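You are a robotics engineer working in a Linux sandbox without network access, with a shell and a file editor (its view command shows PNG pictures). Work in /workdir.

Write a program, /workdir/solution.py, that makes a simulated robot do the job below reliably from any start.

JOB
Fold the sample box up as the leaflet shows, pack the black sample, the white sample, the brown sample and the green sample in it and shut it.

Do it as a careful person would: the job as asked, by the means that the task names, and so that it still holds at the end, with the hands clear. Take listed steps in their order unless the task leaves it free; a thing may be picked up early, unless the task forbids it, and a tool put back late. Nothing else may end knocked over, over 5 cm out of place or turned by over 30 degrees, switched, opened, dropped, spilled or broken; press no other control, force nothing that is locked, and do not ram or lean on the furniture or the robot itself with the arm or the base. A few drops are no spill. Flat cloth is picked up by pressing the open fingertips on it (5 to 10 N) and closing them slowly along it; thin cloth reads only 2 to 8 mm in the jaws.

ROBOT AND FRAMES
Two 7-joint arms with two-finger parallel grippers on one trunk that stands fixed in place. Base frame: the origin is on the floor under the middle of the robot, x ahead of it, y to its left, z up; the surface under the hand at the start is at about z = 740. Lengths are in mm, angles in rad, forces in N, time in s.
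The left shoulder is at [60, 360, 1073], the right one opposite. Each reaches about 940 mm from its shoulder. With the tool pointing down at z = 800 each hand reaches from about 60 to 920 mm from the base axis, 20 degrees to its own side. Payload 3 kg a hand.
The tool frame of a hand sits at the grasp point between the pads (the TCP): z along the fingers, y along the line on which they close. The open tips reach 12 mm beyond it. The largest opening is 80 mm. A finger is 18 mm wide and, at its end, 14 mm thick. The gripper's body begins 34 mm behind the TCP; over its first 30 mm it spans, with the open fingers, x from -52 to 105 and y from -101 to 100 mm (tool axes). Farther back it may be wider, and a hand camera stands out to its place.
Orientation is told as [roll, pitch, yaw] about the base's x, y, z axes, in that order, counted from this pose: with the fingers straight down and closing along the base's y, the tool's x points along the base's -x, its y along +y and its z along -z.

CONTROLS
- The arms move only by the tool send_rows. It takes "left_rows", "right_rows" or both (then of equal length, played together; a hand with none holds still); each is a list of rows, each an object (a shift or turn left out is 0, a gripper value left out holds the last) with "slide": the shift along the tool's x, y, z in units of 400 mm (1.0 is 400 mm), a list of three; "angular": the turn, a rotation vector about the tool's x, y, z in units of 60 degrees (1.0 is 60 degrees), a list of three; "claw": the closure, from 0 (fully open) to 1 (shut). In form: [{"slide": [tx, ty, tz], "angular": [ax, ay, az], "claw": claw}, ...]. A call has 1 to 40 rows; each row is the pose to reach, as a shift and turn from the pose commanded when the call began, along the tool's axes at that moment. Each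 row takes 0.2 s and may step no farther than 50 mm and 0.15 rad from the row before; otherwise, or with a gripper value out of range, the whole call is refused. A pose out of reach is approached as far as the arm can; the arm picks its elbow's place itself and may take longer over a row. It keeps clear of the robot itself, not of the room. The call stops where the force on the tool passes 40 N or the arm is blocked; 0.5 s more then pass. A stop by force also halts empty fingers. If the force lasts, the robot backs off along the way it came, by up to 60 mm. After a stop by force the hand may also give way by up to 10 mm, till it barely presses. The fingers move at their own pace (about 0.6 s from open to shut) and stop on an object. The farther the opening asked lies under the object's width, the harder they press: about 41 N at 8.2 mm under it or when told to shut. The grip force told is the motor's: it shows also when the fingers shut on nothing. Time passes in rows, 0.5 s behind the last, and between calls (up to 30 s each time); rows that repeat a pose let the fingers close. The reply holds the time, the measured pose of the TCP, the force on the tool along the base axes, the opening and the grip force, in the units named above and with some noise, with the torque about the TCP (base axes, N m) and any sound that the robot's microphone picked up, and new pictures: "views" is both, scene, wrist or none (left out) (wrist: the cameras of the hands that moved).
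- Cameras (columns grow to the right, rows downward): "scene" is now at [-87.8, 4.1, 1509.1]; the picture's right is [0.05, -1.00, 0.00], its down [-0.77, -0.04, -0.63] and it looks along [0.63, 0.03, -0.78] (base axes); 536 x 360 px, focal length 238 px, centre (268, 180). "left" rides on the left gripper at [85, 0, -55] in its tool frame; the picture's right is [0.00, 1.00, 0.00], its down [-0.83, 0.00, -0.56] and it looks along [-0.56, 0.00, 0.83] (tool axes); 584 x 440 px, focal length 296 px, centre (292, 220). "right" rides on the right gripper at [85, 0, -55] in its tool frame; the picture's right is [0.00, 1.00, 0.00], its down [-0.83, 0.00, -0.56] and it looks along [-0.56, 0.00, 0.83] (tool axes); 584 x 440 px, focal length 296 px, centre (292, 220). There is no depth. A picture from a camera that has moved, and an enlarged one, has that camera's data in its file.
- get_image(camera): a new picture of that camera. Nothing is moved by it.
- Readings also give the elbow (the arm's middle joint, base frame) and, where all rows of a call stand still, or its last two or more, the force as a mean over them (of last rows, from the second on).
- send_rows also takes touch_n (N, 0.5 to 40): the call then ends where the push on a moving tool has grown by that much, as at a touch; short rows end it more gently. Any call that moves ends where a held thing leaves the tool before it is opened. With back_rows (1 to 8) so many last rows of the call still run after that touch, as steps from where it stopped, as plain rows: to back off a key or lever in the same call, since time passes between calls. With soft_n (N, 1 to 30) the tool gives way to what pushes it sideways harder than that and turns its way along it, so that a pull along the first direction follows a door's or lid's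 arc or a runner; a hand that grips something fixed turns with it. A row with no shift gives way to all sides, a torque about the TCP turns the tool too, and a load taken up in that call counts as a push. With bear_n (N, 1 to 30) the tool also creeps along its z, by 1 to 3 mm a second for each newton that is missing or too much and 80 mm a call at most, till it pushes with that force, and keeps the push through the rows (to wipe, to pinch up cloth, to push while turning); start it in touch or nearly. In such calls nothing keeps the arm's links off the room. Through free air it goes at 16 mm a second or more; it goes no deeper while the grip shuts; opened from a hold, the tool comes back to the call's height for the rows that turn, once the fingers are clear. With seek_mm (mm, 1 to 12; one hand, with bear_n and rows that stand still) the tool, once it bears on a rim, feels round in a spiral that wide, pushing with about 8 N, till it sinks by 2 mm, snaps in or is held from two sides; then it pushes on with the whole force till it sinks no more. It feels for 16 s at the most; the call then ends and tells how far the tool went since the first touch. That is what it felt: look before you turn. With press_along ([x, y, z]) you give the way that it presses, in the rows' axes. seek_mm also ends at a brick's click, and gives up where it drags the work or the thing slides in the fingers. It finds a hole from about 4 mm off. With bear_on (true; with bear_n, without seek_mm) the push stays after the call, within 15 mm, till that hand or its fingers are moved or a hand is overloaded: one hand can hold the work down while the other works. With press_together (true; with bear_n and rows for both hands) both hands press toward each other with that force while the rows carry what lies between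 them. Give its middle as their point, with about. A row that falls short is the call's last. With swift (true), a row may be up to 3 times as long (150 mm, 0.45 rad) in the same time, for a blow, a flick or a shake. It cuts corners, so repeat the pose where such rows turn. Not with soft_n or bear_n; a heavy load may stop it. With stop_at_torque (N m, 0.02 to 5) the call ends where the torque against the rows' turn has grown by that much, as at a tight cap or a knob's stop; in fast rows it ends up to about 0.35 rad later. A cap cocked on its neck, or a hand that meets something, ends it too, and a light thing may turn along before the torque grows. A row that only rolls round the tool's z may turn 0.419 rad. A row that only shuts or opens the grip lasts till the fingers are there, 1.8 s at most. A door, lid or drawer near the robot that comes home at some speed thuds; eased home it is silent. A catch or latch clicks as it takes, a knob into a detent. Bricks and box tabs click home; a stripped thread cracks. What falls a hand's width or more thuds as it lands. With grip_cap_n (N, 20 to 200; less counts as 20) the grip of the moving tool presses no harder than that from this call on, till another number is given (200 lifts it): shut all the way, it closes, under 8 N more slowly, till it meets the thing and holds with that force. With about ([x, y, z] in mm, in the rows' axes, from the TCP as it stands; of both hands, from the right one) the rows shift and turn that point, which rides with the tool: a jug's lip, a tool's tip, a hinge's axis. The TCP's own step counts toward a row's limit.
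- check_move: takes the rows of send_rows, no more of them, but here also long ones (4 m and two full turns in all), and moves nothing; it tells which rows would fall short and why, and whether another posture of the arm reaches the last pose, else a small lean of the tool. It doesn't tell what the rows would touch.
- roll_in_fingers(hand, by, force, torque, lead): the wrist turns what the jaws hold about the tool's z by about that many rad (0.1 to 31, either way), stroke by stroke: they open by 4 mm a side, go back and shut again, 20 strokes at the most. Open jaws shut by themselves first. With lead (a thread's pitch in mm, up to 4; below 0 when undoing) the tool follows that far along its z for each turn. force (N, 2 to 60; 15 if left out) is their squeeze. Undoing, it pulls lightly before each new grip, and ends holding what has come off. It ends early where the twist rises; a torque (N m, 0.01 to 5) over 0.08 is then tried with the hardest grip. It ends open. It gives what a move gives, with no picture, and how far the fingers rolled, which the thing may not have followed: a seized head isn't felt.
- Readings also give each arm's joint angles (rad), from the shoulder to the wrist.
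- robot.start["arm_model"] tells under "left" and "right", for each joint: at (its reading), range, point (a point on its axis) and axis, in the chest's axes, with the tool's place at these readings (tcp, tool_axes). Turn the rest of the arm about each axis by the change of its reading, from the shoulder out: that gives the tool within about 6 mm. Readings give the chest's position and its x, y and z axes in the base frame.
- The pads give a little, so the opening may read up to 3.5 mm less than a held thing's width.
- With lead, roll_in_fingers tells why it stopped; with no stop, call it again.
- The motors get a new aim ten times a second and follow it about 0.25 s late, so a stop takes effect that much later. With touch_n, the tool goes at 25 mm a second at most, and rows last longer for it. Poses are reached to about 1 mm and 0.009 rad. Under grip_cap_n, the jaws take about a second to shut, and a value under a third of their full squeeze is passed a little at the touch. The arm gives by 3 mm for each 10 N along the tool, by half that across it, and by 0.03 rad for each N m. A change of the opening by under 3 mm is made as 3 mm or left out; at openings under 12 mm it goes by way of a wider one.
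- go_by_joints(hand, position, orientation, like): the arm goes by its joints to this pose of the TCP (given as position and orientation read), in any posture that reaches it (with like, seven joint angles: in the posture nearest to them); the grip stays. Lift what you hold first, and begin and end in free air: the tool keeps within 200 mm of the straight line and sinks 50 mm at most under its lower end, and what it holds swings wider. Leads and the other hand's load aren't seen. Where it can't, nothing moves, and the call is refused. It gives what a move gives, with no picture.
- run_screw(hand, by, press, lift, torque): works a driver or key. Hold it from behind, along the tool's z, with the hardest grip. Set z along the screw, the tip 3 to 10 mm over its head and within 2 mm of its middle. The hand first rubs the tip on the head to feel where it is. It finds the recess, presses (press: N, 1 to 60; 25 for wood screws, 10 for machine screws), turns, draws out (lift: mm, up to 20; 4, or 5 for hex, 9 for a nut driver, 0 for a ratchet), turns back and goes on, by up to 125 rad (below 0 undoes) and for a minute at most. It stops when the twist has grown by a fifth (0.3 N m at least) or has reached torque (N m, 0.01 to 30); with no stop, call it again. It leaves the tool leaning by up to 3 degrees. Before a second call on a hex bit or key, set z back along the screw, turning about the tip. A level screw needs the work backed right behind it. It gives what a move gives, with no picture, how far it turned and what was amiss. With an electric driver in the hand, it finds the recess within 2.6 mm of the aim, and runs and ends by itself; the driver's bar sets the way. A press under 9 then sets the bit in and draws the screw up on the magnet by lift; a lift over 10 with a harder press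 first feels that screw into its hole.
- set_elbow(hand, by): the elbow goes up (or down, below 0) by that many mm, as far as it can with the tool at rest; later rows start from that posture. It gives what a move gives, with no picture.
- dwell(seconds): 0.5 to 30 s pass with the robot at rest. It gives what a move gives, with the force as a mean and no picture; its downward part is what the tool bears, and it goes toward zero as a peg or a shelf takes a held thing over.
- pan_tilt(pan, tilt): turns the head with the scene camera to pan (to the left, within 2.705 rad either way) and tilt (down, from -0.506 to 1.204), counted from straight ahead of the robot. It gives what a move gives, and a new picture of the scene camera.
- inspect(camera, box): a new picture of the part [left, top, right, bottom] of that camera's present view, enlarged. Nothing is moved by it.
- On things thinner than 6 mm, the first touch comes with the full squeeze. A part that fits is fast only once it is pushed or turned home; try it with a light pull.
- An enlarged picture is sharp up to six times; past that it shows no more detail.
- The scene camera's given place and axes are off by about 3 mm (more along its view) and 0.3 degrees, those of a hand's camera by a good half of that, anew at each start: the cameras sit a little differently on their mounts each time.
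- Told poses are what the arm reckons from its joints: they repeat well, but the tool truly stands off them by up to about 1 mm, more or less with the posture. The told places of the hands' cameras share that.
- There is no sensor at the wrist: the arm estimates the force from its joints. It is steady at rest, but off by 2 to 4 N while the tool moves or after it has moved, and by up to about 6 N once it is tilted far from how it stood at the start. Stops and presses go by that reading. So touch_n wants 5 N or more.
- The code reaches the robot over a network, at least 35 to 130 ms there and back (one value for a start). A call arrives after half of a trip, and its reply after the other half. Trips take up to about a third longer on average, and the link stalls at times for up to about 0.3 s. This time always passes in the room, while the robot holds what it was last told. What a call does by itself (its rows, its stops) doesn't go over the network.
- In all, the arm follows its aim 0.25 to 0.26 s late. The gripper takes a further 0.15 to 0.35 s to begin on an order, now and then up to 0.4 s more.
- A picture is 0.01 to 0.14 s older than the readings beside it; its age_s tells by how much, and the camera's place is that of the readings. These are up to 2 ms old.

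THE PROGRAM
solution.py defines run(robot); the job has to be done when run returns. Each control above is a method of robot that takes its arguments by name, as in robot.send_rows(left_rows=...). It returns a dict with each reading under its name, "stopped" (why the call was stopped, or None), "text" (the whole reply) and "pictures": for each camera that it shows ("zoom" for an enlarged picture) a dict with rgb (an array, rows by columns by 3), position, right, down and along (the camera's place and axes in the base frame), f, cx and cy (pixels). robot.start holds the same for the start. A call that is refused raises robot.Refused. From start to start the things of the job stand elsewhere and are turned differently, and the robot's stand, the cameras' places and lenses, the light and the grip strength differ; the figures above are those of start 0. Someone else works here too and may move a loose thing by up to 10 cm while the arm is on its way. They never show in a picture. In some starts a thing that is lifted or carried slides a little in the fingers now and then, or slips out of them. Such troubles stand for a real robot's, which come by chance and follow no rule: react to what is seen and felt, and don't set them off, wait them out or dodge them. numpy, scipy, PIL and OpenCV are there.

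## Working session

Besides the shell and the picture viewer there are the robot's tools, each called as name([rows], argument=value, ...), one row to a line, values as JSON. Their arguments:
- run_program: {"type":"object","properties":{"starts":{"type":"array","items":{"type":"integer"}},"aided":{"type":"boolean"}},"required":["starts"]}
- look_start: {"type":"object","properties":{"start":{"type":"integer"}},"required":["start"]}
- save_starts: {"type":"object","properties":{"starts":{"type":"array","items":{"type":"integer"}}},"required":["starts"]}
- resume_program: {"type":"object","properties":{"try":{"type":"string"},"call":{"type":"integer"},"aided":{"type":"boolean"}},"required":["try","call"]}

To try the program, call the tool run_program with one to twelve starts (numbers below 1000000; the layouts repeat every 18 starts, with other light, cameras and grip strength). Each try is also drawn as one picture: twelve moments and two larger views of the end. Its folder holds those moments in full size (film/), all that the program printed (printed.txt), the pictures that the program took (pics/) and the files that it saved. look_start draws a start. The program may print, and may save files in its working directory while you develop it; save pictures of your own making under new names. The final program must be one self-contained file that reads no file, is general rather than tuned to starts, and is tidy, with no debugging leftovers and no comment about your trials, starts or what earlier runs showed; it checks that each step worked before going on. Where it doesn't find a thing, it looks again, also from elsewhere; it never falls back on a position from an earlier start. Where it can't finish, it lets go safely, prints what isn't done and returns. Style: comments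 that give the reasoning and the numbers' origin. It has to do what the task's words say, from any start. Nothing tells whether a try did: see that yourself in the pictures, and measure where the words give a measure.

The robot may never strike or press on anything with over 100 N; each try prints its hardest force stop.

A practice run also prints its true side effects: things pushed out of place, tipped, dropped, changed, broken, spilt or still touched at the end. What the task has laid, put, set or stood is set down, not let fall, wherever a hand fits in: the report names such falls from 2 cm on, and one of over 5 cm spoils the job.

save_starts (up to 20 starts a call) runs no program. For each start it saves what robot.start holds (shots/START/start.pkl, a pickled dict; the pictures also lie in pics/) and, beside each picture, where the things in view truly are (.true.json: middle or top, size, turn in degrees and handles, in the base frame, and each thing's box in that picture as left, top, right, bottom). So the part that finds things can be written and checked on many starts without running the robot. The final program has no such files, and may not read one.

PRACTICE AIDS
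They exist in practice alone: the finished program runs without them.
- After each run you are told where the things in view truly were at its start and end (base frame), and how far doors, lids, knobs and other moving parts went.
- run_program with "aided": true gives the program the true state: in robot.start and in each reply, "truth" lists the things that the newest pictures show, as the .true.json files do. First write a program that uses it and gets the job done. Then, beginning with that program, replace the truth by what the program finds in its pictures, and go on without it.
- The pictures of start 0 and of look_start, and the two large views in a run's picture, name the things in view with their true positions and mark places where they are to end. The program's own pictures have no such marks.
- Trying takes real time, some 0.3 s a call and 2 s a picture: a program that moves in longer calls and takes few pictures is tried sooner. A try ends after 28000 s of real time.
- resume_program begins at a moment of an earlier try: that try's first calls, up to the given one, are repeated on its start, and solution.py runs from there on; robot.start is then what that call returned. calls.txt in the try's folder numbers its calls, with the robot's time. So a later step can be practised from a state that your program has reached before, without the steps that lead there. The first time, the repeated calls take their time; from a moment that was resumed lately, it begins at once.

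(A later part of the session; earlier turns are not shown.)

```bash
cd /workdir/fin; sed -n 451,871p f6_job.py
```

```text
    # ----------------------------------------------------------------- single creases

    def crease_step(self, name, worker, rim, pin, peak, seconds, aim, leeway):
        """Card bent to `peak` and held for some seconds keeps about 0.62 of the bend beyond its
        first 10 degrees.  It is to rest at `aim`, and is bent again while it lacks over `leeway`."""
        def work():
            self.come({worker: rim.at(rim.length - 20, 8), -worker: pin})
            self.pin(-worker, pin)
            bend_to = peak
            for _ in range(3):
                if self.eyes.angles[name] < 12:
                    self.raise_rim(worker, rim)
                else:
                    self.lower(worker, rim.at(rim.length + 7, 4))
                self.bend(worker, rim, bend_to, seconds)
                # The hand's camera, 145 up, is to see the panel aslant, not edge on.
                self.go(worker, [rim.at(145 / math.tan(math.radians(90 if aim < 75 else 63)) - FINGER,
                                        HOVER - TIP)])
                self.eyes.angles[name] = aim
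                self.eyes.look(hands=[worker], scan=[name], loose=children(name))
                lack = aim - self.eyes.angles[name]
                if lack <= leeway:
                    return
                if lack < 15:
                    bend_to = min(bend_to + lack / 0.62, 172)
            if lack > 2 * leeway:
                raise Trouble(f"it stands at {self.eyes.angles[name]:.0f} degrees")

        rests = [tuple(pin.point), tuple(rim.at(rim.length - 20, 0).point)]
        return Step(name, work, {worker: rim.extremes(), -worker: [pin]}, rests, [name])

    def side_step(self, side, worker, v):
        # Roughly upright will do; bent much farther, the side would crease its ears backward.
        rim = Rim((side * 101.3, v), (side, 0), 42, (0, -1, 0))
        return self.crease_step(f"{NAME[side]} side", worker, rim,
                                pin_pose(-side * 78, 20, (-side, 0, 0)), 146, 10, 85, 16)

    def flap_step(self, worker):
        # Past square, so that it clears the front wall when the lid comes down.
        rim = Rim((worker * 50, 277.3), (0, 1), 35.2, (worker, 0, 0))
        return self.crease_step("flap", worker, rim,
                                pin_pose(-worker * 70, 170, (-worker, 0, 0)), 168, 20, 102, 4)

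    def wing_step(self, side):
        # Well short of square: only the wings' spring against the sides keeps the lid shut.
        rim = Rim((side * 97.3, 185), (side, 0), 35.2, (0, -1, 0))
        return self.crease_step(f"{NAME[side]} wing", side, rim,
                                pin_pose(-side * 78, 240, (-side, 0, 0)), 102, 4, 57, 9)

    def seat(self, side, rim, newtons):
        """Feel the card's top, then press the fingertip against the cut edge from the side, a
        hair above the table.  Corrects the rim; returns the reach and height that were asked, or
        None if there is no edge."""
        length = rim.length

        def felt():
            return rim.of(self.where(side))

        self.lower(side, rim.at(length - 20, 7))
        self.go(side, [rim.at(length - 20, 1)], step=1)
        rim.hinge[2] += felt()[1] - CARD
        height = 1.2
        self.go(side, [rim.at(length - 20, 7), rim.at(length + 10, 7), rim.at(length + 10, 3),
                       rim.at(length + 8, height)], step=12)
        for reach in (length + 5, length + 2):
            height += 0.7 * (0.9 - felt()[1])
            self.go(side, [rim.at(reach, height)])
        height += 0.7 * (0.9 - felt()[1])
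        idle, reach = self.arms.force(side), length - 2.5
        for _ in range(5):
            self.go(side, [rim.at(reach, height)], step=3, hold=1)
            push = (self.arms.force(side) - idle) @ self.eyes.box.axes @ rim.out
            if push > newtons - 1.5:
                break
            reach -= min(2.5, (newtons - push) / 3)     # the arm gives 1 mm for 3 N
        if push < 3:
            return None
        shift = felt()[0] - length
        rim.hinge += shift * rim.out
        return reach - shift, height

    def raise_rim(self, side, rim):
        """No finger gets under flat card, but friction on the cut edge carries it up along its
        arc.  Let down from 42 degrees it stays some 10 mm up, and the fingertip goes below it."""
        seated = self.seat(side, rim, 8.5)
        if not seated:
            raise Trouble("the card's edge was not felt")
        (reach, height), length = seated, rim.length

        def on_arc(angle, radius):
            return rim.at(*(radius * ray(angle) + (0, height - 0.7)))

        self.go(side, [on_arc(angle, reach) for angle in range(6, 43, 6)], step=5)
        self.go(side, [on_arc(32, reach + 1), on_arc(22, length + 0.5), on_arc(14, length + 3),
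                       rim.at(length + 6, 8), rim.at(length + 6, 3)], step=8)
        rim.hinge += 0.5 * rim.out

    def bend(self, side, rim, peak, seconds):
        length = rim.length
        way = [rim.at((length - np.interp(angle, (16, 50), (2.5, 0))) * cos(angle),
                      max(3, length * sin(angle) - 7)) for angle in range(16, 73, 7)]
        way += [rim.on_back(angle) for angle in np.linspace(90, peak, 7)]
        self.go(side, way, step=5)
        # The crease's spring holds the hand a few mm short.
        self.go(side, [way[-1]._replace(point=way[-1].point + self.lag(side))])
        self.arms.wait(seconds)
        self.go(side, [rim.on_back(angle) for angle in np.linspace(peak, 60, 6)]
                + [rim.at(length, length - 9), rim.at(length, 60)], step=14)

    # ----------------------------------------------------------------- ears

    def ears_step(self, side):
        wall = f"{NAME[side]} side"
        ears = {1: f"{NAME[side]} back ear", -1: f"{NAME[side]} front ear"}
        pin = pin_pose(-side * 80, 10, (-side, 0, 0))
        outward = tool_axes((side, 0, 0))

        def look():
            self.lift(side)
            self.go(side, [Pose(vec(side * 110, 0, 130), outward)])
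            self.eyes.look(hands=[side], scan=[wall, *ears.values()])

        def work():
            self.come({side: ear_pose(side, 1, -22), -side: pin})
            self.pin(-side, pin)
            peaks = dict.fromkeys(ears, 156)
            for _ in range(3):
                # An ear under 81 degrees would stop the wall that rises behind it.
                lacking = [end for end in ears if self.eyes.angles[ears[end]] < 82]
                for end in lacking:
                    self.bend_ear(side, end, min(self.eyes.angles[ears[end]], -8) - 14, peaks[end])
                    self.eyes.angles[ears[end]] = 88
                    peaks[end] += 5
                if lacking:
                    look()
                if self.eyes.angles[wall] < 81:
                    self.right_up(side)
                    look()
                if min(self.eyes.angles[name] for name in (wall, *ears.values())) >= 81:
                    return
            if min(self.eyes.angles[name] for name in (wall, *ears.values())) < 75:
                raise Trouble("they do not stay in")

        poses = [ear_pose(side, end, angle) for end in ears for angle in (-22, 80, 160)]
        poses.append(Pose(vec(side * 135, -30, 45), outward))
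        return Step(f"{NAME[side]} ears", work, {side: poses, -side: [pin]},
                    [tuple(pin.point), (side * 100, 0, 0)], [wall, *ears.values()])

    def bend_ear(self, side, end, start, peak):
        self.lower(side, ear_pose(side, end, start))
        self.go_freely(side, [ear_pose(side, end, angle) for angle in np.linspace(start, peak, 13)], 15)
        self.arms.wait(8)
        self.go(side, [ear_pose(side, end, angle) for angle in np.linspace(peak, 60, 5)], step=15)

    def right_up(self, side):
        """Bending the ears drags their side outward; push it back a little past upright."""
        def pose(u):
            return Pose(vec(side * u, -30, 45), tool_axes((side, 0, 0)), 0)

        self.lower(side, pose(135))
        self.go(side, [pose(120), pose(108.5), pose(108.5), pose(122)], step=5)

    # ----------------------------------------------------------------- the double front wall

    def front_step(self, worker):
        # The fingers stay between the two tabs, which begin at 38.
        rim = Rim((worker * 24, -81.5), (0, -1), 90.8, (worker, 0, 0), 40)
        away = vec(-worker * sin(35), cos(35), 0)
        pin = pin_pose(-worker * 58, 42, away)
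        # Once it need not press any more, the other hand leans away to let the wrist pass.
        guard = pin._replace(axes=tool_axes(away, -sin(7) * away - cos(7) * UP))

        def work():
            self.come({worker: rim.at(rim.length + 7, 8), -worker: pin})
            self.pin(-worker, pin)
            self.roll_front(worker, rim)
            self.lock_front(worker, rim, guard)

        poses = [rim.at(rim.length + 10, 1), rim.at(rim.length - 20, 1), rim.at(55, 48),
                 wall_pose(rim, (2.5, 26), 35, -20, 40), wall_pose(rim, (2.2, 21.5), 0, -18, 37),
                 wall_pose(rim, (2, 12), -8, -5, 10)]
        # The pinning arm passes the working one only with the box turned toward it.
        return Step("front wall", work, {worker: poses, -worker: [pin] * 5 + [guard]},
                    [(worker * 24, -150, 0)], ["front wall"],
                    (-92, -60) if worker == RIGHT else (-120, -88))

    def roll_front(self, worker, rim):
        """Roll the front wall up and the inner wall over and down, with the open hand.  The back
        of the inner finger lifts and pushes; then the pad of the outer one stands against the
        front wall while the inner one rakes the inner wall down."""
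        gap = rim.gap

        def pushing(where, lean=0):
            return wall_pose(rim, where, lean, FINGER + gap / 2, gap)

        def astride(where, lean, opening=gap):
            return wall_pose(rim, where, lean, -opening / 2, opening)

        def push(poses, hold=0):
            # The stiffest card resists with 28 N.
            self.go_freely(worker, poses, newtons=32, hold=hold)

        def look(wall):
            """The box creeps a few mm under each push, and the fingers must find it to 2."""
            self.eyes.angles["front wall"], rim.hinge[:2] = wall, hinge
            with contextlib.suppress(Trouble):
                self.eyes.look(hands=[-worker], within=[0])

        hinge = rim.hinge[:2].copy()
        seated = self.eyes.angles["front wall"] < 20 and self.seat(worker, rim, 7)
        self.eyes.angles.update({"wall top": None, "inner wall": None})
        if seated:
            reach, height = seated
            rise = vec(0, height - 0.7)
            push([pushing(reach * ray(angle) + rise) for angle in range(3, 37, 3)])
            self.go(worker, [pushing(87.6 * ray(angle) + rise) for angle in (28, 20, 14)]
                    + [pushing((98, 15)), pushing((98, 8))], step=8)
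            look(6)
        else:
            self.lower(worker, pushing((98, 8)))
        # Pushed from below its raised edge, the strip buckles at the wall's top first: the finger
        # stays 5 to 10 under the arc about that crease, and then carries the bent strip over.
        push([pushing(where) for where in ((93, 8), (87, 9), (83, 20), (76.5, 34), (69, 44),
                                           (61, 51), (52, 55.5), (42.5, 57.5))]
             + [pushing(wall_end(wall, 72, 36), wall - 18) for wall in (26, 34, 42, 50)]
             + [pushing(wall_end(wall, 72, 35), 35) for wall in (58, 66, 73)])
        look(74)
        push([astride(where, 35) for where in ((10, 38), (5, 38), (2.5, 37), (2.5, 32), (2.5, 26))])
        push([astride((2.2, z), lean, 37) for lean, z in ((30, 20), (20, 19), (10, 19.5), (0, 21.5))], 1)
        for opening, z in ((33, 16.8), (29, 13.5), (25, 12.2)):
            push([astride((2.2, z), 0, opening)], 2)

    def lock_front(self, worker, rim, guard):
        """Squeeze the two walls together till the tabs click into the floor.  The tabs drag on
        the floor, so the hand rocks to walk them along, and the other hand only keeps the floor
        from lifting."""
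        floor = self.where(-worker)[2]
        self.arms.ease_off()
        self.go(-worker, [guard._replace(point=vec(*guard.point[:2], floor + 2))], step=4)
        clicks = self.arms.clicks

        def rock(lean):
            opening = self.arms.opening(worker)
            opening = max(opening - 2, 10) if opening > 12 else opening
            self.go(worker, [wall_pose(rim, (2, 12), lean, -opening / 2, 0)], turn=0.04, grip_cap_n=200)

        for _ in range(8):
            for lean in (4, 8, 4, 0):
                rock(lean)
            if self.arms.opening(worker) < 2 * CARD:
                break
            if self.arms.opening(worker) < 12:
                for lean in (-4, -8, -4, 0):
                    rock(lean)
            if self.arms.clicks - clicks >= 2:
                break
        opening = self.arms.opening(worker)
        self.go(worker, [wall_pose(rim, (2, 12), 0, -opening / 2, 30)], hold=3)
        self.lift(worker, 110)
        if self.arms.clicks == clicks:
            raise Trouble("the tabs did not click")
        self.eyes.angles.update({"front wall": 90, "wall top": 80, "inner wall": 99,
                                 "left front ear": 90, "right front ear": 90})
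        self.eyes.look(hands=[worker], loose=["left side", "right side", "front wall"])

    # ----------------------------------------------------------------- packing

    def pack_step(self, colour):
        # A full box is heavy to slide by one wall, so it is only packed where it can be shut too.
        return Step(f"{colour} sample", lambda: self.pack(colour),
                    {RIGHT: [slot_pose(other, 17) for other in COLOURS]}, then=self.shut_step())

    def holds_sample(self, side):
        squeeze = self.arms.reading(side, "finger_force")
        return abs(self.arms.opening(side) - SAMPLE[1]) < 5 and squeeze > 8

    def pack(self, colour):
        grip = self.pick_up(colour)
        try:
            self.put_in(colour)
        except Trouble:
            if self.holds_sample(RIGHT):
                self.lift(RIGHT, CARRY)
                self.arms.move({RIGHT: [raised(grip, TABLE + CARRY)]}, step=30, holding=True)
                self.set_down(RIGHT, grip, grip.point[2] - 3, 62)
            raise

    def pick_up(self, colour):
        arms, sample = self.arms, self.eyes.around.samples.get(colour)
        for _ in range(4):
            if not sample:
                raise Trouble("it is not to be seen")
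            # High enough for the head to see the sample under the hand.
            arms.move({RIGHT: [raised(grip_pose(colour, sample, 62), TABLE + 150)]})
            seen, sample = sample, self.eyes.close_look_at(colour, sample)
            if sample and np.linalg.norm(sample.origin - seen.origin) < 8:
                break
        else:
            raise Trouble("it does not lie still")
        grip = grip_pose(colour, sample, 62)
        arms.move({RIGHT: [raised(grip, TABLE + 62)]}, step=30)
        if arms.move({RIGHT: [grip]}, step=5, touch_n=10):
            raise Trouble("the fingers met something beside it")
        arms.move({RIGHT: [grip._replace(gap=0)]}, hold=2, grip_cap_n=200)
        if not self.holds_sample(RIGHT):
            arms.move({RIGHT: [grip._replace(gap=70)]}, hold=2)
            raise Trouble("the fingers did not close on its sides")
        return grip._replace(gap=None)

    def put_in(self, colour):
        arms, eyes = self.arms, self.eyes
        arms.move({RIGHT: [raised(arms.aim[RIGHT], TABLE + CARRY)]}, step=15, holding=True)
        for _ in range(3):
            box = eyes.box
            self.go(RIGHT, [slot_pose(colour, CARRY)], step=30, holding=True)
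            eyes.look()
            if eyes.box.distance(box) < 10:
                break
        # Down to just over the other samples, and on with the arm's lag taken out.
        if self.go(RIGHT, [slot_pose(colour, CARRY - 6), slot_pose(colour, 42)], step=5, touch_n=6,
                   holding=True) or not self.holds_sample(RIGHT):
            raise Trouble("it did not go down between the walls")
        slot = slot_pose(colour, 38)
        slot = eyes.box.pose(slot._replace(point=slot.point + self.lag(RIGHT) * (1, 1, 0)))
        floor = TABLE + CARD + GRIP_HEIGHT
        arms.move({RIGHT: [slot, slot._replace(point=vec(*slot.point[:2], floor - 4))]}, step=4,
                  touch_n=6, holding=True)
        if arms.pose(RIGHT).point[2] > floor + 11 or not self.holds_sample(RIGHT):
            raise Trouble("it did not go down to the floor")
        self.finished.add(f"{colour} sample")
        arms.move({RIGHT: [arms.aim[RIGHT]._replace(gap=SAMPLE[1] + 4.5)]}, hold=2)

    def set_down(self, side, pose, lowest, gap):
        """Lower what the hand holds under this pose until it rests, and open the fingers."""
        down = Pose(vec(*pose.point[:2], lowest), pose.axes)
        self.arms.move({side: [down]}, step=4, touch_n=6, holding=True)
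        self.arms.move({side: [self.arms.aim[side]._replace(gap=gap)]}, hold=2)

    # ----------------------------------------------------------------- shutting

    def shut_step(self):
        hands = {side: [wing_pose(side, *state) for state in
                        ((0, 0, 128), (20, 4, 94), (45, 9, 94), (87, 30, 94), (87, 60, 125))]
                 for side in SIDES}
        hands[LEFT] += [aside_pose(LEFT), lid_top_pose(50), lid_top_pose(90)]
        hands[RIGHT].append(aside_pose(RIGHT))
        return Step("lid", self.shut, hands, FLOOR_CORNERS, ["back wall", "lid"])

    def carry(self, states, **options):
        return self.go_both({side: [wing_pose(side, *state) for state in states] for side in SIDES},
                            **options)

    def shut(self):
        angles = self.eyes.angles
        # After a try that failed, the wings may be in already.
        if angles["back wall"] + angles["lid"] < 160:
            self.swing_lid(angles["back wall"], angles["lid"])
        else:
            self.come({side: aside_pose(side) for side in SIDES})
        self.press_lid()
        self.check_lid()

    def swing_lid(self, wall, lid):
        """Both hands squeeze the wings in and carry the lid over by them, so that the wings go
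        down inside the sides.  The back wall rises first; the lid's own crease follows by a fifth."""
        wide = 107 + 35 * cos(min(self.eyes.angles[f"{NAME[side]} wing"] for side in SIDES))
        beside = {side: wing_pose(side, wall, lid, wide) for side in SIDES}
        self.come(beside)
        self.go_both({side: [raised(pose, 62)] for side, pose in beside.items()}, step=30)
        if self.carry([(wall, lid, wide)], step=5, touch_n=12):
            raise Trouble("a hand met something beside the wings")
        self.carry([(wall, lid, 94)], step=4)
        upright, over = (85, max(lid, 17), 94), (87, max(lid, 48), 94)
        self.carry([*np.linspace((wall, lid, 94), upright, 20)[1:], *np.linspace(upright, over, 7)[1:]],
                   step=10)
        if self.carry(np.linspace(over, (87, 78, 94), 7)[1:], step=8, touch_n=10):
            raise Trouble("a wing did not go in")
        self.carry([(87, 78, 96), (87, 76, 110), (87, 60, 125)], step=6)
        self.go_both({side: [aside_pose(side)] for side in SIDES})

    def press_lid(self):
        self.go(LEFT, [lid_top_pose(50)])
        self.go(LEFT, [lid_top_pose(60), lid_top_pose(72)], step=5)
        self.go(LEFT, [lid_top_pose(81), lid_top_pose(90), lid_top_pose(92)], step=5, touch_n=10)
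        if self.where(LEFT)[2] > lid_top_pose(87).point[2]:
            # The flap stands on the front wall: ease off and push it in.
            self.go(LEFT, [lid_top_pose(72)], step=5)
            self.go(RIGHT, [flap_push_pose(-130, 100), flap_push_pose(-100, 64)])
            self.go(RIGHT, [flap_push_pose(-69, 64)], step=5, touch_n=8)
            self.go(LEFT, [lid_top_pose(81)], step=5, touch_n=10)
            self.go(RIGHT, [flap_push_pose(-100, 80), flap_push_pose(-130, 110)])
            self.go(LEFT, [lid_top_pose(90), lid_top_pose(92)], step=5, touch_n=12)
            if self.where(LEFT)[2] > lid_top_pose(87).point[2]:
                raise Trouble("it does not go down")
        self.arms.wait(10)      # the creases lose some of their spring

    def check_lid(self):
        """The finger has felt the lid down.  It has stayed so if its print does not move."""
        held, = self.eyes.box_views(self.eyes.box)
        self.lift(LEFT, 130)
        self.arms.wait(5)
        free, = self.eyes.box_views(self.eyes.box)
        pattern = self.eyes.lid_print(held, 90)
        if max(range(92, 60, -1), key=lambda lid: np.vdot(pattern, self.eyes.lid_print(free, lid))) < 85:
            raise Trouble("it does not stay shut")


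def run(robot):
    job = Job(robot)
    try:
        job.get_ready()
        job.do()
    except (Trouble, robot.Refused) as trouble:
        left = [name for name in ALL_STEPS if name not in job.finished]
        print(f"Stopped: {trouble}.  Not done: {', '.join(left)}.")
        try:
            job.let_go()
            job.park()
        except (Trouble, robot.Refused) as further:
            print("The hands could not be parked:", further)
```

```bash
cd /workdir/fin; cat tail.py mk.py off.py ed.py lg.sh sh.sh; cat ../dev/mont.py
```

```text
# ======================================================= development harness
import pickle, base64, time, traceback, json
LOG=open('log.txt','w',buffering=1)
JL=open('joints.txt','w',buffering=1)
def f0(a,n=0): return '('+','.join(f'{float(x):.{n}f}' for x in np.ravel(a))+')'
def L(*a): print(*a,file=LOG)
class Proxy:
    def __init__(s,r,n0=0):
        s.r=r; s.start=r.start; s.Refused=r.Refused; s.n=n0; s.truth={}; s.job=None; s.t=0; s.np=0; s.samples=[]; s.head=None
    def __getattr__(s,name):
        def call(**k):
            try: rep=getattr(s.r,name)(**k)
            except s.r.Refused as e:
                L('  REFUSED',name,str(e)[:300]); raise
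            if name=='check_move': s.n+=1; return rep
            s.n+=1; s.t=rep.get('t',s.t)
            s.np+=len(rep.get('pictures') or {})
            T=rep.get('truth'); T=T.get('things') if isinstance(T,dict) else T
            if T and name in('inspect','get_image','pan_tilt'):
                for t in T:
                    if t['name']!='sample': s.truth[t['name']]=t
                s.samples=[t for t in T if t['name']=='sample']
            if name in('send_rows','dwell','go_by_joints','set_elbow'):
                JL.write('%d %s %s\n'%(s.n,f0(rep['left_joint angles'],3),f0(rep['right_joint angles'],3)))
                o={a:b for a,b in k.items() if not a.endswith('_rows') and a not in('like','position','orientation')}
                hs=[h for h in('left','right') if h+'_rows' in k or name!='send_rows']; ph=[NAME[q] for q in (s.job.arms.pressing if s.job else ()) if NAME[q] not in hs]
                B=s.job.eyes.box if s.job else None
                d=' '.join('%s%s F%s w%.1f'%(h[0].upper(),f0(B.to_own(rep[h+'_position']) if B else rep[h+'_position'],1),f0(np.array(rep[h+'_ft_force'])@B.axes if B else rep[h+'_ft_force']),rep[h+'_gripper_width']) for h in hs)
                d+=''.join(' pin%.0f'%rep[h+'_ft_force'][2] for h in ph)
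                n=len(k.get('left_rows') or k.get('right_rows') or [])
                extra=[l for l in rep['text'].splitlines() if l.startswith('heard') or 'reach' in l or 'short' in l]
                L('  #%d %.0f'%(s.n,s.t),name[:5],n or '',o or '',d,('STOP '+rep['stopped'][:110]) if rep['stopped'] else '',' '.join(extra)[:200])
            return rep
        return call
TN={n:'sample box '+n.replace('wing','lid wing').replace('flap','lid flap') for n in PANELS}
def short(n): return ''.join(w[0] for w in n.split()) if ' ' in n else n
def instrument(job,P):
    E=job.eyes; look=E.look; g=globals(); fit=g['fit_box']; last={}
    def fit2(*a,**k):
        r=fit(*a,**k); last.setdefault('s',[]).append(r[2]); return r
    g['fit_box']=fit2
    def cmp():
        t=P.truth.get('sample box'); s=''
        if t: s='err '+f0(np.r_[E.box.place[:2]-t['centre'][:2],wrap(E.box.yaw-t['yaw'])],1)
        A=[]
        for n in PANELS:
            tr=P.truth.get(TN[n],{}).get('now')
            a=E.angles[n] if E.angles[n] is not None else np.nan
            if not abs(a)<=3 or (tr and abs(tr)>3): A.append('%s %.0f'%(short(n),a)+('/%.0f'%tr if tr is not None else ''))
        return f0(E.box.place,1)+' '+s+' '+', '.join(A)
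    def look2(*a,**k):
        last['s']=[]; t=time.process_time()
        try: return look(*a,**k)
        finally: L(' LOOK #%d p%d'%(P.n,P.np),'share',f0(last['s'][1::2],2),cmp(),'cpu %.1f'%(time.process_time()-t))
    E.look=look2
    la=E.look_around
    def la2(c):
        t=time.process_time(); la(c); A=E.around; lf=P.truth.get('box leaflet')
        d=[min((np.hypot(*(v.place[:2]-q['centre'][:2])) for q in getattr(P,'samples',[])),default=-1) for v in A.samples.values()]
        L(' AROUND p%d leaflet'%P.np,f0(A.leaflet.place),f0(np.r_[lf['centre'][:2],lf['yaw']]) if lf else '','board',f0(A.board.place),'edge',f0(A.edge.place),'samples',' '.join(k[:2]+f0(v.place) for k,v in A.samples.items()),f0(d),'cpu %.1f'%(time.process_time()-t))
    E.look_around=la2
    cal=job.calibrate
    def cal2():
        last['s']=[]; r=cal(); L(' CALIB',r,f0(last['s'][-1:],2),cmp(),{k:f0(v,2) for k,v in E.errors.items()}); return r
    job.calibrate=cal2
    mr=job.make_room
    def mr2():
        save(job,P); st=mr(); L('STEP #%d t=%.0f'%(P.n,P.t),st.name,[NAME[h] for h in st.hands],'room %.0f'%job.room_at(st,E.box),'elbows',f0(job.arms.reading(LEFT,'elbow')),f0(job.arms.reading(RIGHT,'elbow')))
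        if st.name==UNTIL: raise SystemExit
        return st
    job.make_room=mr2
    so=E.around.strike_off
    def so2(st,b): L('STRIKE #%d'%P.n,st.name,[NAME[h] for h in st.hands],f0(b.place)); so(st,b)
    E.around.strike_off=so2
    dr=job.drag
    def dr2(hand,grip,way):
        L('DRAG #%d'%P.n,NAME[hand],f0(grip.point),f0(way[0]),'->',f0(way[-1])); dr(hand,grip,way)
    job.drag=dr2
    lp=E.lid_print; pat={}
    def lp2(v,lid):
        r=lp(v,lid)
        if 'v' not in pat or (lid==90 and pat.get('last')==61): pat.update(v=r,s={})
        else:
            pat['s'][lid]=np.vdot(pat['v'],r)/(np.vdot(pat['v'],pat['v'])+1e-9)
            if lid==61: L('LID',{k:round(float(x),2) for k,x in sorted(pat['s'].items(),key=lambda q:-q[1])[:4]},'seen %.2f'%(pat['v']!=0).mean())
        pat['last']=lid
        return r
    E.lid_print=lp2
    pr=print
    def print2(*a,**k):
        if 'file' not in k: pr('PRINT #%d'%P.n,*a,file=LOG)
        pr(*a,**k)
    g['print']=print2
def fr(f): return None if f is None else (*f.place,f.origin[2]-TABLE)
def save(job,P):
    E=job.eyes; A=E.around
    d=dict(box=fr(E.box),angles=E.angles,errors={k:list(v) for k,v in E.errors.items()},wood=list(E.wood),edge=fr(A.edge),leaflet=fr(A.leaflet),board=fr(A.board),samples={k:fr(v) for k,v in A.samples.items()},finished=sorted(job.finished),elbows={k:list(v) for k,v in job.elbows.items()},head=P.head,n=P.n)
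    json.dump(d,open('state_%d.json'%P.n,'w'),default=float)
def restore(job,d):
    E=job.eyes; A=E.around
    E.box=Frame(*d['box']); E.angles=d['angles']; E.wood=np.array(d['wood']); job.finished=set(d['finished'])
    for k,v in d['errors'].items(): E.errors[k][:]=v
    A.edge,A.leaflet,A.board=(Frame(*d[k]) for k in('edge','leaflet','board')); A.samples={k:Frame(*v) for k,v in d['samples'].items()}
    job.elbows={int(k):np.array(v) for k,v in d['elbows'].items()}
    E.turn_head(*d['head'])
def run(robot):
    P=Proxy(robot,STATE['n'] if STATE else 0); job=Job(P); P.job=job; instrument(job,P); t0=time.time()
    th=job.eyes.turn_head
    def th2(*a): P.head=a; th(*a)
    job.eyes.turn_head=th2
    try:
        if STATE: restore(job,STATE)
        else: job.get_ready()
        CUSTOM(job,P)
    except SystemExit: pass
    except Trouble as e:
        L('PRINT stopped',e); job.let_go(); job.park()
    except Exception:
        L(traceback.format_exc()); print(traceback.format_exc()[-400:])
    L('END #%d t=%.0f real=%.0f'%(P.n,P.t,time.time()-t0),sorted(job.finished))
def CUSTOM(job,P): job.do()
#!/usr/bin/env python3
# mk.py [final] [until=name] [state=path] [extra=file]
import sys,os,json
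o=dict(a.split('=',1) if '=' in a else (a,1) for a in sys.argv[1:])
src=''.join(open('/workdir/fin/'+f).read() for f in sorted(os.listdir('/workdir/fin')) if f[0]=='f' and f[1].isdigit() and f.endswith('.py'))
if 'final' not in o:
    src+=open('/workdir/fin/tail.py').read()+'UNTIL=%r\nSTATE=%r\n'%(o.get('until'),json.load(open(o['state'])) if 'state' in o else None)
    if 'extra' in o: src+=open(o['extra']).read()
compile(src,'s','exec'); open('/workdir/solution.py','w').write(src); print(len(src.splitlines()),'lines')
import json,glob,time,sys,os
src=''.join(open('/workdir/fin/'+f).read() for f in sorted(os.listdir('/workdir/fin')) if f[0]=='f' and f[1].isdigit() and f.endswith('.py'))
exec(compile(src,'sol','exec'))
np.set_printoptions(precision=1,suppress=True,linewidth=170)
def load(f):
    p=json.load(open(f.replace('.png','.json'))); p['rgb']=cv2.imread(f)[...,::-1].copy(); return p
def overlay(view,box,angles,sc=2):
    im=np.clip(np.nan_to_num(np.exp(view.logs)-6,nan=40),0,255).astype(np.uint8)[...,::-1]
    im=cv2.resize(im,None,fx=sc,fy=sc,interpolation=cv2.INTER_CUBIC)
    m,px,n,P=expected_edges(view,box,angles)
    if len(m):
        o,s=find_edges(view,px,n,np.maximum(2/view.pixel_size(P),1.2))
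        for q,k in zip(px,s): cv2.circle(im,tuple(np.round((q*sc-.5)*16).astype(int).tolist()),20,(0,255,0) if k>.12 else (0,0,255),-1,cv2.LINE_AA,4)
    return im
def tile(I,cols,f='/workdir/pics/a.png',sc=1):
    H=max(i.shape[0] for i in I); W=max(i.shape[1] for i in I); J=[]
    for i in I:
        c=np.zeros((H,W,3),np.uint8); c[:i.shape[0],:i.shape[1]]=i; J.append(c)
    while len(J)%cols: J.append(J[0]*0)
    g=np.vstack([np.hstack(J[i:i+cols]) for i in range(0,len(J),cols)])
    cv2.imwrite(f,cv2.resize(g,None,fx=sc,fy=sc,interpolation=cv2.INTER_AREA))

def parked():
    class A:
        def pose(s,side): return Pose(vec(420,-520*side,930),pointing_down(60*side))
        def opening(s,side): return 0
        def reading(s,side,w): return vec(-5,-542*side,1336)
    return limb_spheres(A())
def state(run,n=None):
    fs=sorted(glob.glob(f'{run}/state_*.json'),key=lambda f:int(f.split('_')[-1][:-5]))
    if n is not None: fs=[f for f in fs if int(f.split('_')[-1][:-5])<=n] or fs[:1]
    return json.load(open(fs[-1]))
def pics(run): return [f for f in sorted(glob.glob(f'{run}/pics/*.png')) if not os.path.basename(f).startswith('000')]
def view(run,i,d=None,limbs=None):
    """i counts from 1, as in the log"""
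    d=d or state(run); f=pics(run)[i-1]; c=os.path.basename(f)[4:-4].replace('zoom','scene')
    return View(load(f),c,np.array(d['errors'][c]),parked()[:0] if limbs is None else limbs)
def rgb(v): return np.clip(np.nan_to_num(np.exp(v.logs)-6,nan=40),0,255).astype(np.uint8)[...,::-1].copy()
def sub(f,a,b,n=1):
    s=open(f).read(); assert s.count(a)>=1,(f,a)
    if n==1: assert s.count(a)==1,(f,a,s.count(a))
    open(f,'w').write(s.replace(a,b))
def between(f,a,b,new):
    s=open(f).read(); i=s.index(a); j=s.index(b,i); open(f,'w').write(s[:i]+new+s[j:])
C,M,V,P,O,J='f1_core.py f2_model.py f3_vision.py f4_plan.py f5_poses.py f6_job.py'.split()
#!/bin/bash
# lg.sh run  -> summary of all starts
for d in /workdir/runs/$1_start*; do echo "== $d"; grep -E "${2:-^(STEP|LID|DRAG|STRIKE|PRINT|END|Trace|  File|[A-Za-z]*Error)}" $d/log.txt | sed 's/ elbows.*//' | cut -c1-${3:-200}; done
#!/bin/bash
# sh.sh run start from to [width]
awk -v a=$3 -v b=$4 '{ if (match($0,/#[0-9]+/)) n=substr($0,RSTART+1,RLENGTH-1)+0; if (n>=a && n<=b) print }' /workdir/runs/$1_start$2/log.txt | sed -e 's/ (the readings are.*//' -e 's/; the commanded pose.*//' -e 's/stopped in //' -e 's/the force on the tool //' -e 's/ approached as far as the arm can: row [0-9]*//' -e "s/'//g" -e 's/send_ //' -e 's/ elbows.*//' -e 's/ cpu.*//' | cut -c1-${5:-190}
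import sys,cv2,numpy as np,glob,os
# usage: mont.py rundir cols scale idx...
d=sys.argv[1]; cols=int(sys.argv[2]); sc=float(sys.argv[3])
if not os.path.isdir(d): d=sorted(glob.glob('/workdir/runs/%s*'%d))[-1] if d!='last' else sorted(glob.glob('/workdir/runs/*'))[-1]
fs=sorted(f for f in glob.glob(d+'/pics/*.png') if not os.path.basename(f).startswith('000'))
if len(sys.argv)>4:
    sel=[]
    for a in sys.argv[4:]:
        if ':' in a:
            i,j=a.split(':'); sel+=fs[int(i or 0):int(j) if j else None]
        else: sel.append(fs[int(a)])
    fs=sel
I=[]
for f in fs:
    im=cv2.imread(f); c=np.zeros((440,584,3),np.uint8); c[:im.shape[0],:im.shape[1]]=im[:440,:584]
    cv2.putText(c,os.path.basename(f)[:-4],(5,18),0,0.6,(0,255,255),2); I.append(c)
if all(cv2.imread(f).shape[0]==360 for f in fs): I=[c[:360,:536] for c in I]
while len(I)%cols: I.append(np.zeros_like(I[0]))
g=np.vstack([np.hstack(I[i:i+cols]) for i in range(0,len(I),cols)])
cv2.imwrite('/workdir/pics/a.png',cv2.resize(g,None,fx=sc,fy=sc,interpolation=cv2.INTER_AREA if sc<1 else cv2.INTER_CUBIC))
print(d,len(fs))
```

```bash
cd /workdir/fin; ./sh.sh 069 42 150 300 170 | head -170; ls ../runs/069_start42/ | head -40
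```

```text
 LOOK #150 p43 share (0.83) (570.9,156.8,-96.5) err (-0.1,0.8,0.5) ls 82/82, lfe 85/86, lbe 88/86, rs 82/83, rfe 87/87, rbe 91/89
 AROUND p45 leaflet (892,500,-95)  board (584,-144,-76) edge (391,100,0) samples bl(473,-169,-75) wh(549,-153,-82) br(624,-138,-82) gr(700,-123,-75) (2,1,0,2)
STEP #153 t=318 front wall [left, right] room 27
  #154 324 22  L(-24.1,-212.9,89.9) F(-1,-0,-1) w39.9 R(58.2,40.6,87.2) F(-1,0,-0) w0.0  
 LOOK #157 p48 share (0.91) (571.1,156.6,-96.4) err (0.1,0.6,0.6) ls 82/82, lfe 85/86, lbe 88/86, rs 82/83, rfe 87/87, rbe 91/89
  #158 326 2  R(58.2,40.7,58.6) F(-1,1,1) w0.0  
  #159 328 9 {touch_n: 12} R(59.2,40.5,16.7) F(-1,1,1) w0.0  
  #160 330 4  R(59.1,40.7,15.6) F(0,-1,5) w0.0  
  #161 332 7 {bear_n: 28, bear_on: True} R(58.4,41.2,15.2) F(7,-6,28) w0.0  
  #162 333 3  L(-23.4,-186.3,61.8) F(-1,-1,-0) w39.9 pin28  
  #163 336 9 {touch_n: 12} L(-23.4,-186.2,19.1) F(-0,-3,-0) w39.9 pin27  
  #164 337 6  L(-23.3,-186.2,15.0) F(-1,-3,4) w39.9 pin27  
  #165 339 6  L(-23.9,-214.4,13.4) F(-1,-1,-1) w39.9 pin28  
  #166 340 1  L(-23.6,-211.5,13.7) F(-1,-2,-2) w39.9 pin27  
  #167 341 1  L(-23.4,-208.4,12.3) F(-1,-2,-1) w39.9 pin27  
  #168 342 3  L(-23.8,-205.1,12.9) F(-3,-8,-0) w39.3 pin26  
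  #169 345 12 {touch_n: 32} L(-24.0,-186.5,64.6) F(-2,-3,-3) w39.9 pin29  
  #170 348 9  L(-23.3,-212.0,20.6) F(-1,-2,2) w39.9 pin30  
 LOOK #172 p50 share (0.86) (572.3,158.2,-96.5) err (-0.7,0.2,-0.5) fw 6/0, wt nan/-0, iw nan/0, ls 82/82, lfe 85/86, lbe 88/86, rs 82/83, rfe 87/87, rbe 91/89
  #173 356 38 {touch_n: 32} L(-23.7,-96.1,59.5) F(-0,-4,-2) w39.9 pin28  
 LOOK #175 p52 share (0.80) (575.0,158.6,-96.4) err (2.0,-0.4,-0.4) fw 74/0, wt nan/-0, iw nan/0, ls 82/82, lfe 85/86, lbe 88/86, rs 82/83, rfe 87/87, rbe 91/89
  #176 359 9 {touch_n: 32} L(-23.0,-74.2,47.5) F(-1,-2,2) w39.9 pin28  
  #177 361 9 {touch_n: 32} L(-23.8,-65.6,33.2) F(-2,-2,-1) w37.0 pin28  
  #178 363 4 {touch_n: 32} L(-23.4,-66.8,29.3) F(-2,-2,-0) w33.0 pin28  
  #179 364 3 {touch_n: 32} L(-23.4,-69.2,25.9) F(-2,-1,-1) w29.0 pin28  
  #180 365 3 {touch_n: 32} L(-23.1,-70.9,24.1) F(-2,-1,-0) w25.0 pin28  
  #181 367 4  R(61.4,37.2,21.9) F(0,-1,-2) w0.0  
  #182 368 2  R(58.0,41.2,17.8) F(-1,1,-0) w0.0  
  #183 369 2 {grip_cap_n: 200} L(-22.7,-72.6,24.6) F(0,-0,-0) w0.0  
  #184 370 2 {grip_cap_n: 200} L(-23.3,-84.4,24.1) F(-3,-0,1) w0.0  
  #185 371 2 {grip_cap_n: 200} L(-23.2,-84.1,23.7) F(-2,-1,-1) w0.0  
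  #186 372 2 {grip_cap_n: 200} L(-23.7,-82.4,23.7) F(-2,-3,-2) w0.0  
  #187 373 4  L(-23.6,-82.5,23.8) F(-2,-3,-2) w30.0  
  #188 375 5  L(-24.0,-83.6,109.6) F(1,-0,-3) w30.0  
PRINT #188 Trouble with the front wall: the tabs did not click
  #189 376 4  R(58.3,40.8,90.3) F(-1,0,-0) w0.0  
  #190 382 22  L(-379.4,-217.9,189.7) F(-1,-3,-1) w0.0 R(734.1,-94.9,189.7) F(-1,1,0) w0.0  
  #191 385 go_by  {hand: left} L(-379.7,-219.4,190.1) F(0,-1,-2) w0.0 R(733.9,-94.5,189.8) F(-1,1,-1) w0.0  
 LOOK #192 p53 share (0.85) (570.9,158.1,-96.3) err (-0.1,0.1,-0.3) wt nan/-0, iw nan/0, ls 82/82, lfe 85/86, lbe 88/86, rs 82/83, rfe 87/87, rbe 91/89
 AROUND p55 leaflet (892,500,-95)  board (584,-144,-76) edge (391,100,0) samples bl(473,-169,-76) wh(549,-153,-82) br(625,-138,-81) gr(700,-122,-74) (2,1,1,2)
STEP #195 t=385 front wall [left, right] room 27
  #196 391 22  L(-24.6,-212.1,89.2) F(2,-1,-1) w39.9 R(57.9,41.0,90.1) F(-1,0,-0) w0.0  
 LOOK #199 p58 share (0.84) (571.7,157.6,-96.2) err (0.7,-0.4,-0.2) wt nan/-0, iw nan/0, ls 82/82, lfe 85/86, lbe 88/86, rs 82/83, rfe 87/87, rbe 91/89
  #200 393 2  R(58.2,41.4,61.8) F(1,1,1) w0.0  
  #201 395 9 {touch_n: 12} R(58.1,41.7,19.9) F(-0,-0,2) w0.0  
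  #202 397 6  R(58.1,41.9,15.4) F(0,-1,5) w0.0  
  #203 398 2  R(58.0,42.0,15.4) F(1,-1,7) w0.0  
  #204 400 7 {bear_n: 28, bear_on: True} R(57.6,42.3,15.2) F(8,-6,28) w0.0  
  #205 401 3  L(-23.7,-185.3,62.0) F(-0,-3,1) w39.9 pin28  
  #206 404 9 {touch_n: 12} L(-23.7,-186.1,18.8) F(-1,-2,0) w39.9 pin29  
  #207 406 6  L(-24.0,-185.9,15.2) F(-3,-3,5) w39.9 pin27  
  #208 408 6  L(-23.6,-214.3,13.4) F(-0,-2,1) w39.9 pin27  
  #209 408 1  L(-24.1,-211.7,12.7) F(0,-4,1) w39.9 pin28  
  #210 409 1  L(-23.8,-207.9,13.1) F(0,-5,-0) w39.9 pin27  
  #211 410 3  L(-24.4,-205.5,13.7) F(-1,-10,-0) w39.1 pin27  
  #212 412 2  L(-24.5,-205.0,13.6) F(-1,-11,3) w38.6 pin26  
  #213 414 12 {touch_n: 32} L(-24.5,-187.6,64.1) F(-2,-8,-2) w39.3 pin27  
  #214 417 9  L(-23.3,-211.6,20.2) F(1,-3,-0) w39.9 pin29  
 LOOK #216 p60 share (0.91) (573.3,159.3,-96.4) err (0.3,0.3,-0.4) fw 6/8, wt nan/1, iw nan/1, ls 82/82, lfe 85/86, lbe 88/86, rs 82/83, rfe 87/87, rbe 91/89
  #217 426 38 {touch_n: 32} L(-24.1,-95.8,60.0) F(0,-7,2) w40.1 pin27  
 LOOK #219 p62 share (0.89) (574.6,159.5,-96.4) err (0.6,-0.5,-0.4) fw 74/77, wt nan/55, iw nan/10, ls 82/82, lfe 85/87, lbe 88/86, rs 82/83, rfe 87/87, rbe 91/89
  #220 428 9 {touch_n: 32} L(-23.9,-73.4,50.7) F(-1,-4,11) w40.7 pin27  
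  #221 431 9 {touch_n: 32} L(-24.3,-64.9,35.0) F(-1,-2,-0) w37.6 pin29 STOP row 9 (left hand): the held thing left the tool
  #222 432 1 {touch_n: 32} L(-24.3,-65.0,34.8) F(-2,-3,2) w37.4 pin29  
  #223 434 4 {touch_n: 32} L(-24.0,-67.0,31.1) F(-1,-5,7) w32.3 pin29  
  #224 435 3 {touch_n: 32} L(-23.6,-69.2,27.2) F(-2,-3,1) w29.4 pin27 STOP row 3 (left hand): the held thing left the tool
  #225 436 1 {touch_n: 32} L(-23.5,-68.8,26.9) F(-2,-4,4) w29.4 pin29  
  #226 438 3 {touch_n: 32} L(-23.6,-71.3,25.8) F(-2,-2,-1) w24.6 pin29 STOP row 3 (left hand): the held thing left the tool
  #227 439 1 {touch_n: 32} L(-23.7,-70.9,25.8) F(-2,-4,4) w24.8 pin28  
  #228 440 4  R(60.0,39.0,21.0) F(-0,0,-2) w0.0  
  #229 441 2  R(58.3,42.1,17.6) F(-1,0,-1) w0.0  
  #230 443 2 {grip_cap_n: 200} L(-24.5,-72.9,24.4) F(-1,-0,1) w9.2  
  #231 444 2 {grip_cap_n: 200} L(-23.4,-78.7,24.6) F(2,6,-1) w10.3  
  #232 445 2 {grip_cap_n: 200} L(-23.4,-78.5,24.3) F(-0,1,-2) w9.4  
  #233 446 2 {grip_cap_n: 200} L(-24.6,-78.2,24.0) F(0,-2,2) w9.0  
  #234 447 2 {grip_cap_n: 200} L(-24.3,-76.9,24.7) F(-1,-3,2) w9.2  
  #235 448 2 {grip_cap_n: 200} L(-23.8,-76.5,25.2) F(1,-3,2) w10.3  
  #236 449 2 {grip_cap_n: 200} L(-23.9,-76.5,24.3) F(-0,-3,1) w9.4  
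  #237 450 2 {grip_cap_n: 200} L(-24.3,-78.6,23.9) F(-2,-2,-1) w9.0  
  #238 451 2 {grip_cap_n: 200} L(-24.3,-78.8,24.0) F(-3,-1,1) w9.0  
  #239 452 2 {grip_cap_n: 200} L(-23.9,-79.6,24.0) F(-1,3,3) w10.1  
  #240 453 2 {grip_cap_n: 200} L(-24.1,-78.5,23.9) F(-0,-2,-0) w9.2  
  #241 454 2 {grip_cap_n: 200} L(-24.6,-78.4,23.6) F(-2,-2,-1) w9.0  
  #242 455 2 {grip_cap_n: 200} L(-24.5,-76.7,24.8) F(-2,-3,1) w9.2  
  #243 456 2 {grip_cap_n: 200} L(-23.8,-75.9,25.3) F(-1,-4,2) w10.3  
  #244 457 2 {grip_cap_n: 200} L(-23.9,-76.5,24.0) F(-1,-2,2) w9.4  
  #245 458 2 {grip_cap_n: 200} L(-23.7,-78.3,23.5) F(0,-4,-1) w9.0  
  #246 459 2 {grip_cap_n: 200} L(-24.6,-78.3,23.4) F(-0,0,1) w9.0  
  #247 460 2 {grip_cap_n: 200} L(-24.6,-79.5,23.4) F(-1,1,-1) w9.9  
  #248 461 2 {grip_cap_n: 200} L(-24.3,-78.7,23.3) F(0,-0,-0) w9.2  
  #249 462 2 {grip_cap_n: 200} L(-23.8,-77.8,23.4) F(-1,-2,-1) w9.0  
  #250 463 2 {grip_cap_n: 200} L(-24.1,-76.4,24.9) F(0,-4,1) w9.0  
  #251 464 2 {grip_cap_n: 200} L(-23.7,-75.6,25.0) F(-1,-5,3) w10.3  
  #252 465 2 {grip_cap_n: 200} L(-24.4,-76.6,24.3) F(-2,-3,1) w9.4  
  #253 466 2 {grip_cap_n: 200} L(-23.8,-78.3,23.6) F(-1,-2,-1) w9.0  
  #254 467 2 {grip_cap_n: 200} L(-24.1,-79.3,23.2) F(-1,0,-0) w9.0  
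  #255 468 2 {grip_cap_n: 200} L(-24.2,-79.8,23.4) F(-0,1,-1) w10.1  
  #256 470 2 {grip_cap_n: 200} L(-23.9,-78.5,23.4) F(-0,-2,-2) w9.2  
  #257 471 2 {grip_cap_n: 200} L(-24.0,-77.3,24.5) F(0,-2,-2) w9.0  
  #258 472 2 {grip_cap_n: 200} L(-23.7,-75.8,25.6) F(-0,-4,1) w9.0  
  #259 473 2 {grip_cap_n: 200} L(-24.0,-75.9,26.0) F(-0,-2,2) w10.1  
  #260 474 2 {grip_cap_n: 200} L(-23.9,-76.8,25.5) F(-1,-2,1) w9.2  
  #261 475 2 {grip_cap_n: 200} L(-24.5,-78.1,23.9) F(-1,-2,-0) w9.0  
  #262 476 2 {grip_cap_n: 200} L(-24.3,-79.4,23.0) F(-1,0,-5) w9.0  
  #263 478 2 {grip_cap_n: 200} L(-24.0,-79.5,23.3) F(-2,1,-5) w10.1  
  #264 478 2 {grip_cap_n: 200} L(-24.1,-78.0,23.5) F(-1,-3,-4) w9.2  
  #265 480 2 {grip_cap_n: 200} L(-24.0,-77.4,23.6) F(-2,-2,-2) w9.0  
  #266 481 2 {grip_cap_n: 200} L(-23.7,-76.8,25.6) F(-2,-4,1) w9.2  
  #267 482 2 {grip_cap_n: 200} L(-23.0,-76.2,25.3) F(-1,-2,2) w10.3  
  #268 483 2 {grip_cap_n: 200} L(-23.4,-76.0,24.6) F(-2,-3,1) w9.2  
  #269 484 2 {grip_cap_n: 200} L(-23.6,-78.4,23.0) F(-2,-2,-1) w9.0  
  #270 486 2 {grip_cap_n: 200} L(-23.9,-79.4,22.6) F(-2,-1,0) w9.0  
  #271 486 2 {grip_cap_n: 200} L(-24.0,-79.7,22.9) F(-2,-0,0) w10.1  
  #272 488 2 {grip_cap_n: 200} L(-23.6,-78.5,23.4) F(-1,-1,-1) w9.2  
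  #273 490 2 {grip_cap_n: 200} L(-24.6,-77.8,23.7) F(-1,-1,0) w9.0  
  #274 491 2 {grip_cap_n: 200} L(-24.0,-77.2,25.0) F(-1,-3,2) w9.0  
  #275 492 2 {grip_cap_n: 200} L(-23.5,-75.9,25.0) F(-1,-2,3) w10.3  
  #276 493 2 {grip_cap_n: 200} L(-23.3,-76.5,24.2) F(-0,-3,1) w9.2  
  #277 494 2 {grip_cap_n: 200} L(-24.7,-78.2,23.6) F(0,-1,-0) w9.0  
  #278 495 2 {grip_cap_n: 200} L(-23.9,-79.5,23.0) F(-1,1,-2) w9.0  
  #279 496 2 {grip_cap_n: 200} L(-24.0,-79.8,22.9) F(-2,-0,-2) w10.1  
  #280 498 2 {grip_cap_n: 200} L(-24.1,-78.0,23.6) F(-1,-3,-2) w9.2  
  #281 500 2 {grip_cap_n: 200} L(-23.8,-77.8,23.8) F(-2,-0,-1) w9.0  
  #282 501 2 {grip_cap_n: 200} L(-23.1,-76.5,24.9) F(-2,-2,0) w9.0  
  #283 502 2 {grip_cap_n: 200} L(-23.2,-76.1,25.0) F(-2,-3,2) w10.1  
  #284 503 2 {grip_cap_n: 200} L(-23.5,-76.9,24.8) F(-1,-3,1) w9.2  
  #285 504 2 {grip_cap_n: 200} L(-24.1,-78.2,22.9) F(-1,-2,-1) w9.0  
  #286 505 2 {grip_cap_n: 200} L(-23.7,-79.3,22.7) F(-2,-1,-0) w9.0  
  #287 506 2 {grip_cap_n: 200} L(-23.7,-79.8,23.2) F(-2,0,-1) w10.1  
  #288 508 2 {grip_cap_n: 200} L(-23.3,-78.2,23.4) F(-2,-3,-2) w9.2  
  #289 509 2 {grip_cap_n: 200} L(-24.0,-77.0,24.3) F(-1,-3,-1) w9.0  
  #290 510 2 {grip_cap_n: 200} L(-23.5,-76.1,25.9) F(-2,-2,-0) w9.0  
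  #291 511 2 {grip_cap_n: 200} L(-24.0,-75.1,26.1) F(-2,-3,1) w10.1  
  #292 512 2 {grip_cap_n: 200} L(-24.4,-76.0,25.2) F(-1,-3,-0) w9.2  
  #293 513 2 {grip_cap_n: 200} L(-24.7,-77.1,23.9) F(-1,-3,-2) w9.0  
  #294 516 4  L(-24.7,-77.4,24.1) F(-2,-2,-1) w30.4  
  #295 517 5  L(-24.1,-77.9,109.0) F(-0,-3,-3) w30.0  
PRINT #295 Trouble with the front wall: the tabs did not click
  #296 519 4  R(57.8,42.6,90.4) F(-2,1,-2) w0.0  
  #297 524 22  L(-378.4,-215.8,188.9) F(-1,-3,-2) w0.0 R(734.0,-92.6,192.8) F(-1,0,-3) w0.0  
  #298 528 go_by  {hand: left} L(-379.1,-218.3,189.7) F(-1,-2,-1) w0.0 R(733.6,-92.5,192.3) F(-1,1,-1) w0.0  
 LOOK #299 p63 share (0.75) (567.8,164.5,-97.0) err (2.8,1.5,0.0) fw 125/52, wt nan/36, iw nan/72, ls 82/86, lfe 85/86, lbe 88/86, rs 82/83, rfe 87/87, rbe 91/89
 AROUND p65 leaflet (894,500,-94)  board (580,-144,-80) edge (391,100,0) samples bl(473,-169,-75) wh(549,-153,-84) br(624,-138,-81) gr(700,-123,-74) (2,1,0,1)
calls.txt
film
film.png
joints.txt
log.txt
pics
printed.txt
solution.py
state_120.json
state_152.json
state_194.json
state_24.json
state_301.json
state_326.json
state_352.json
state_57.json
state_89.json
```

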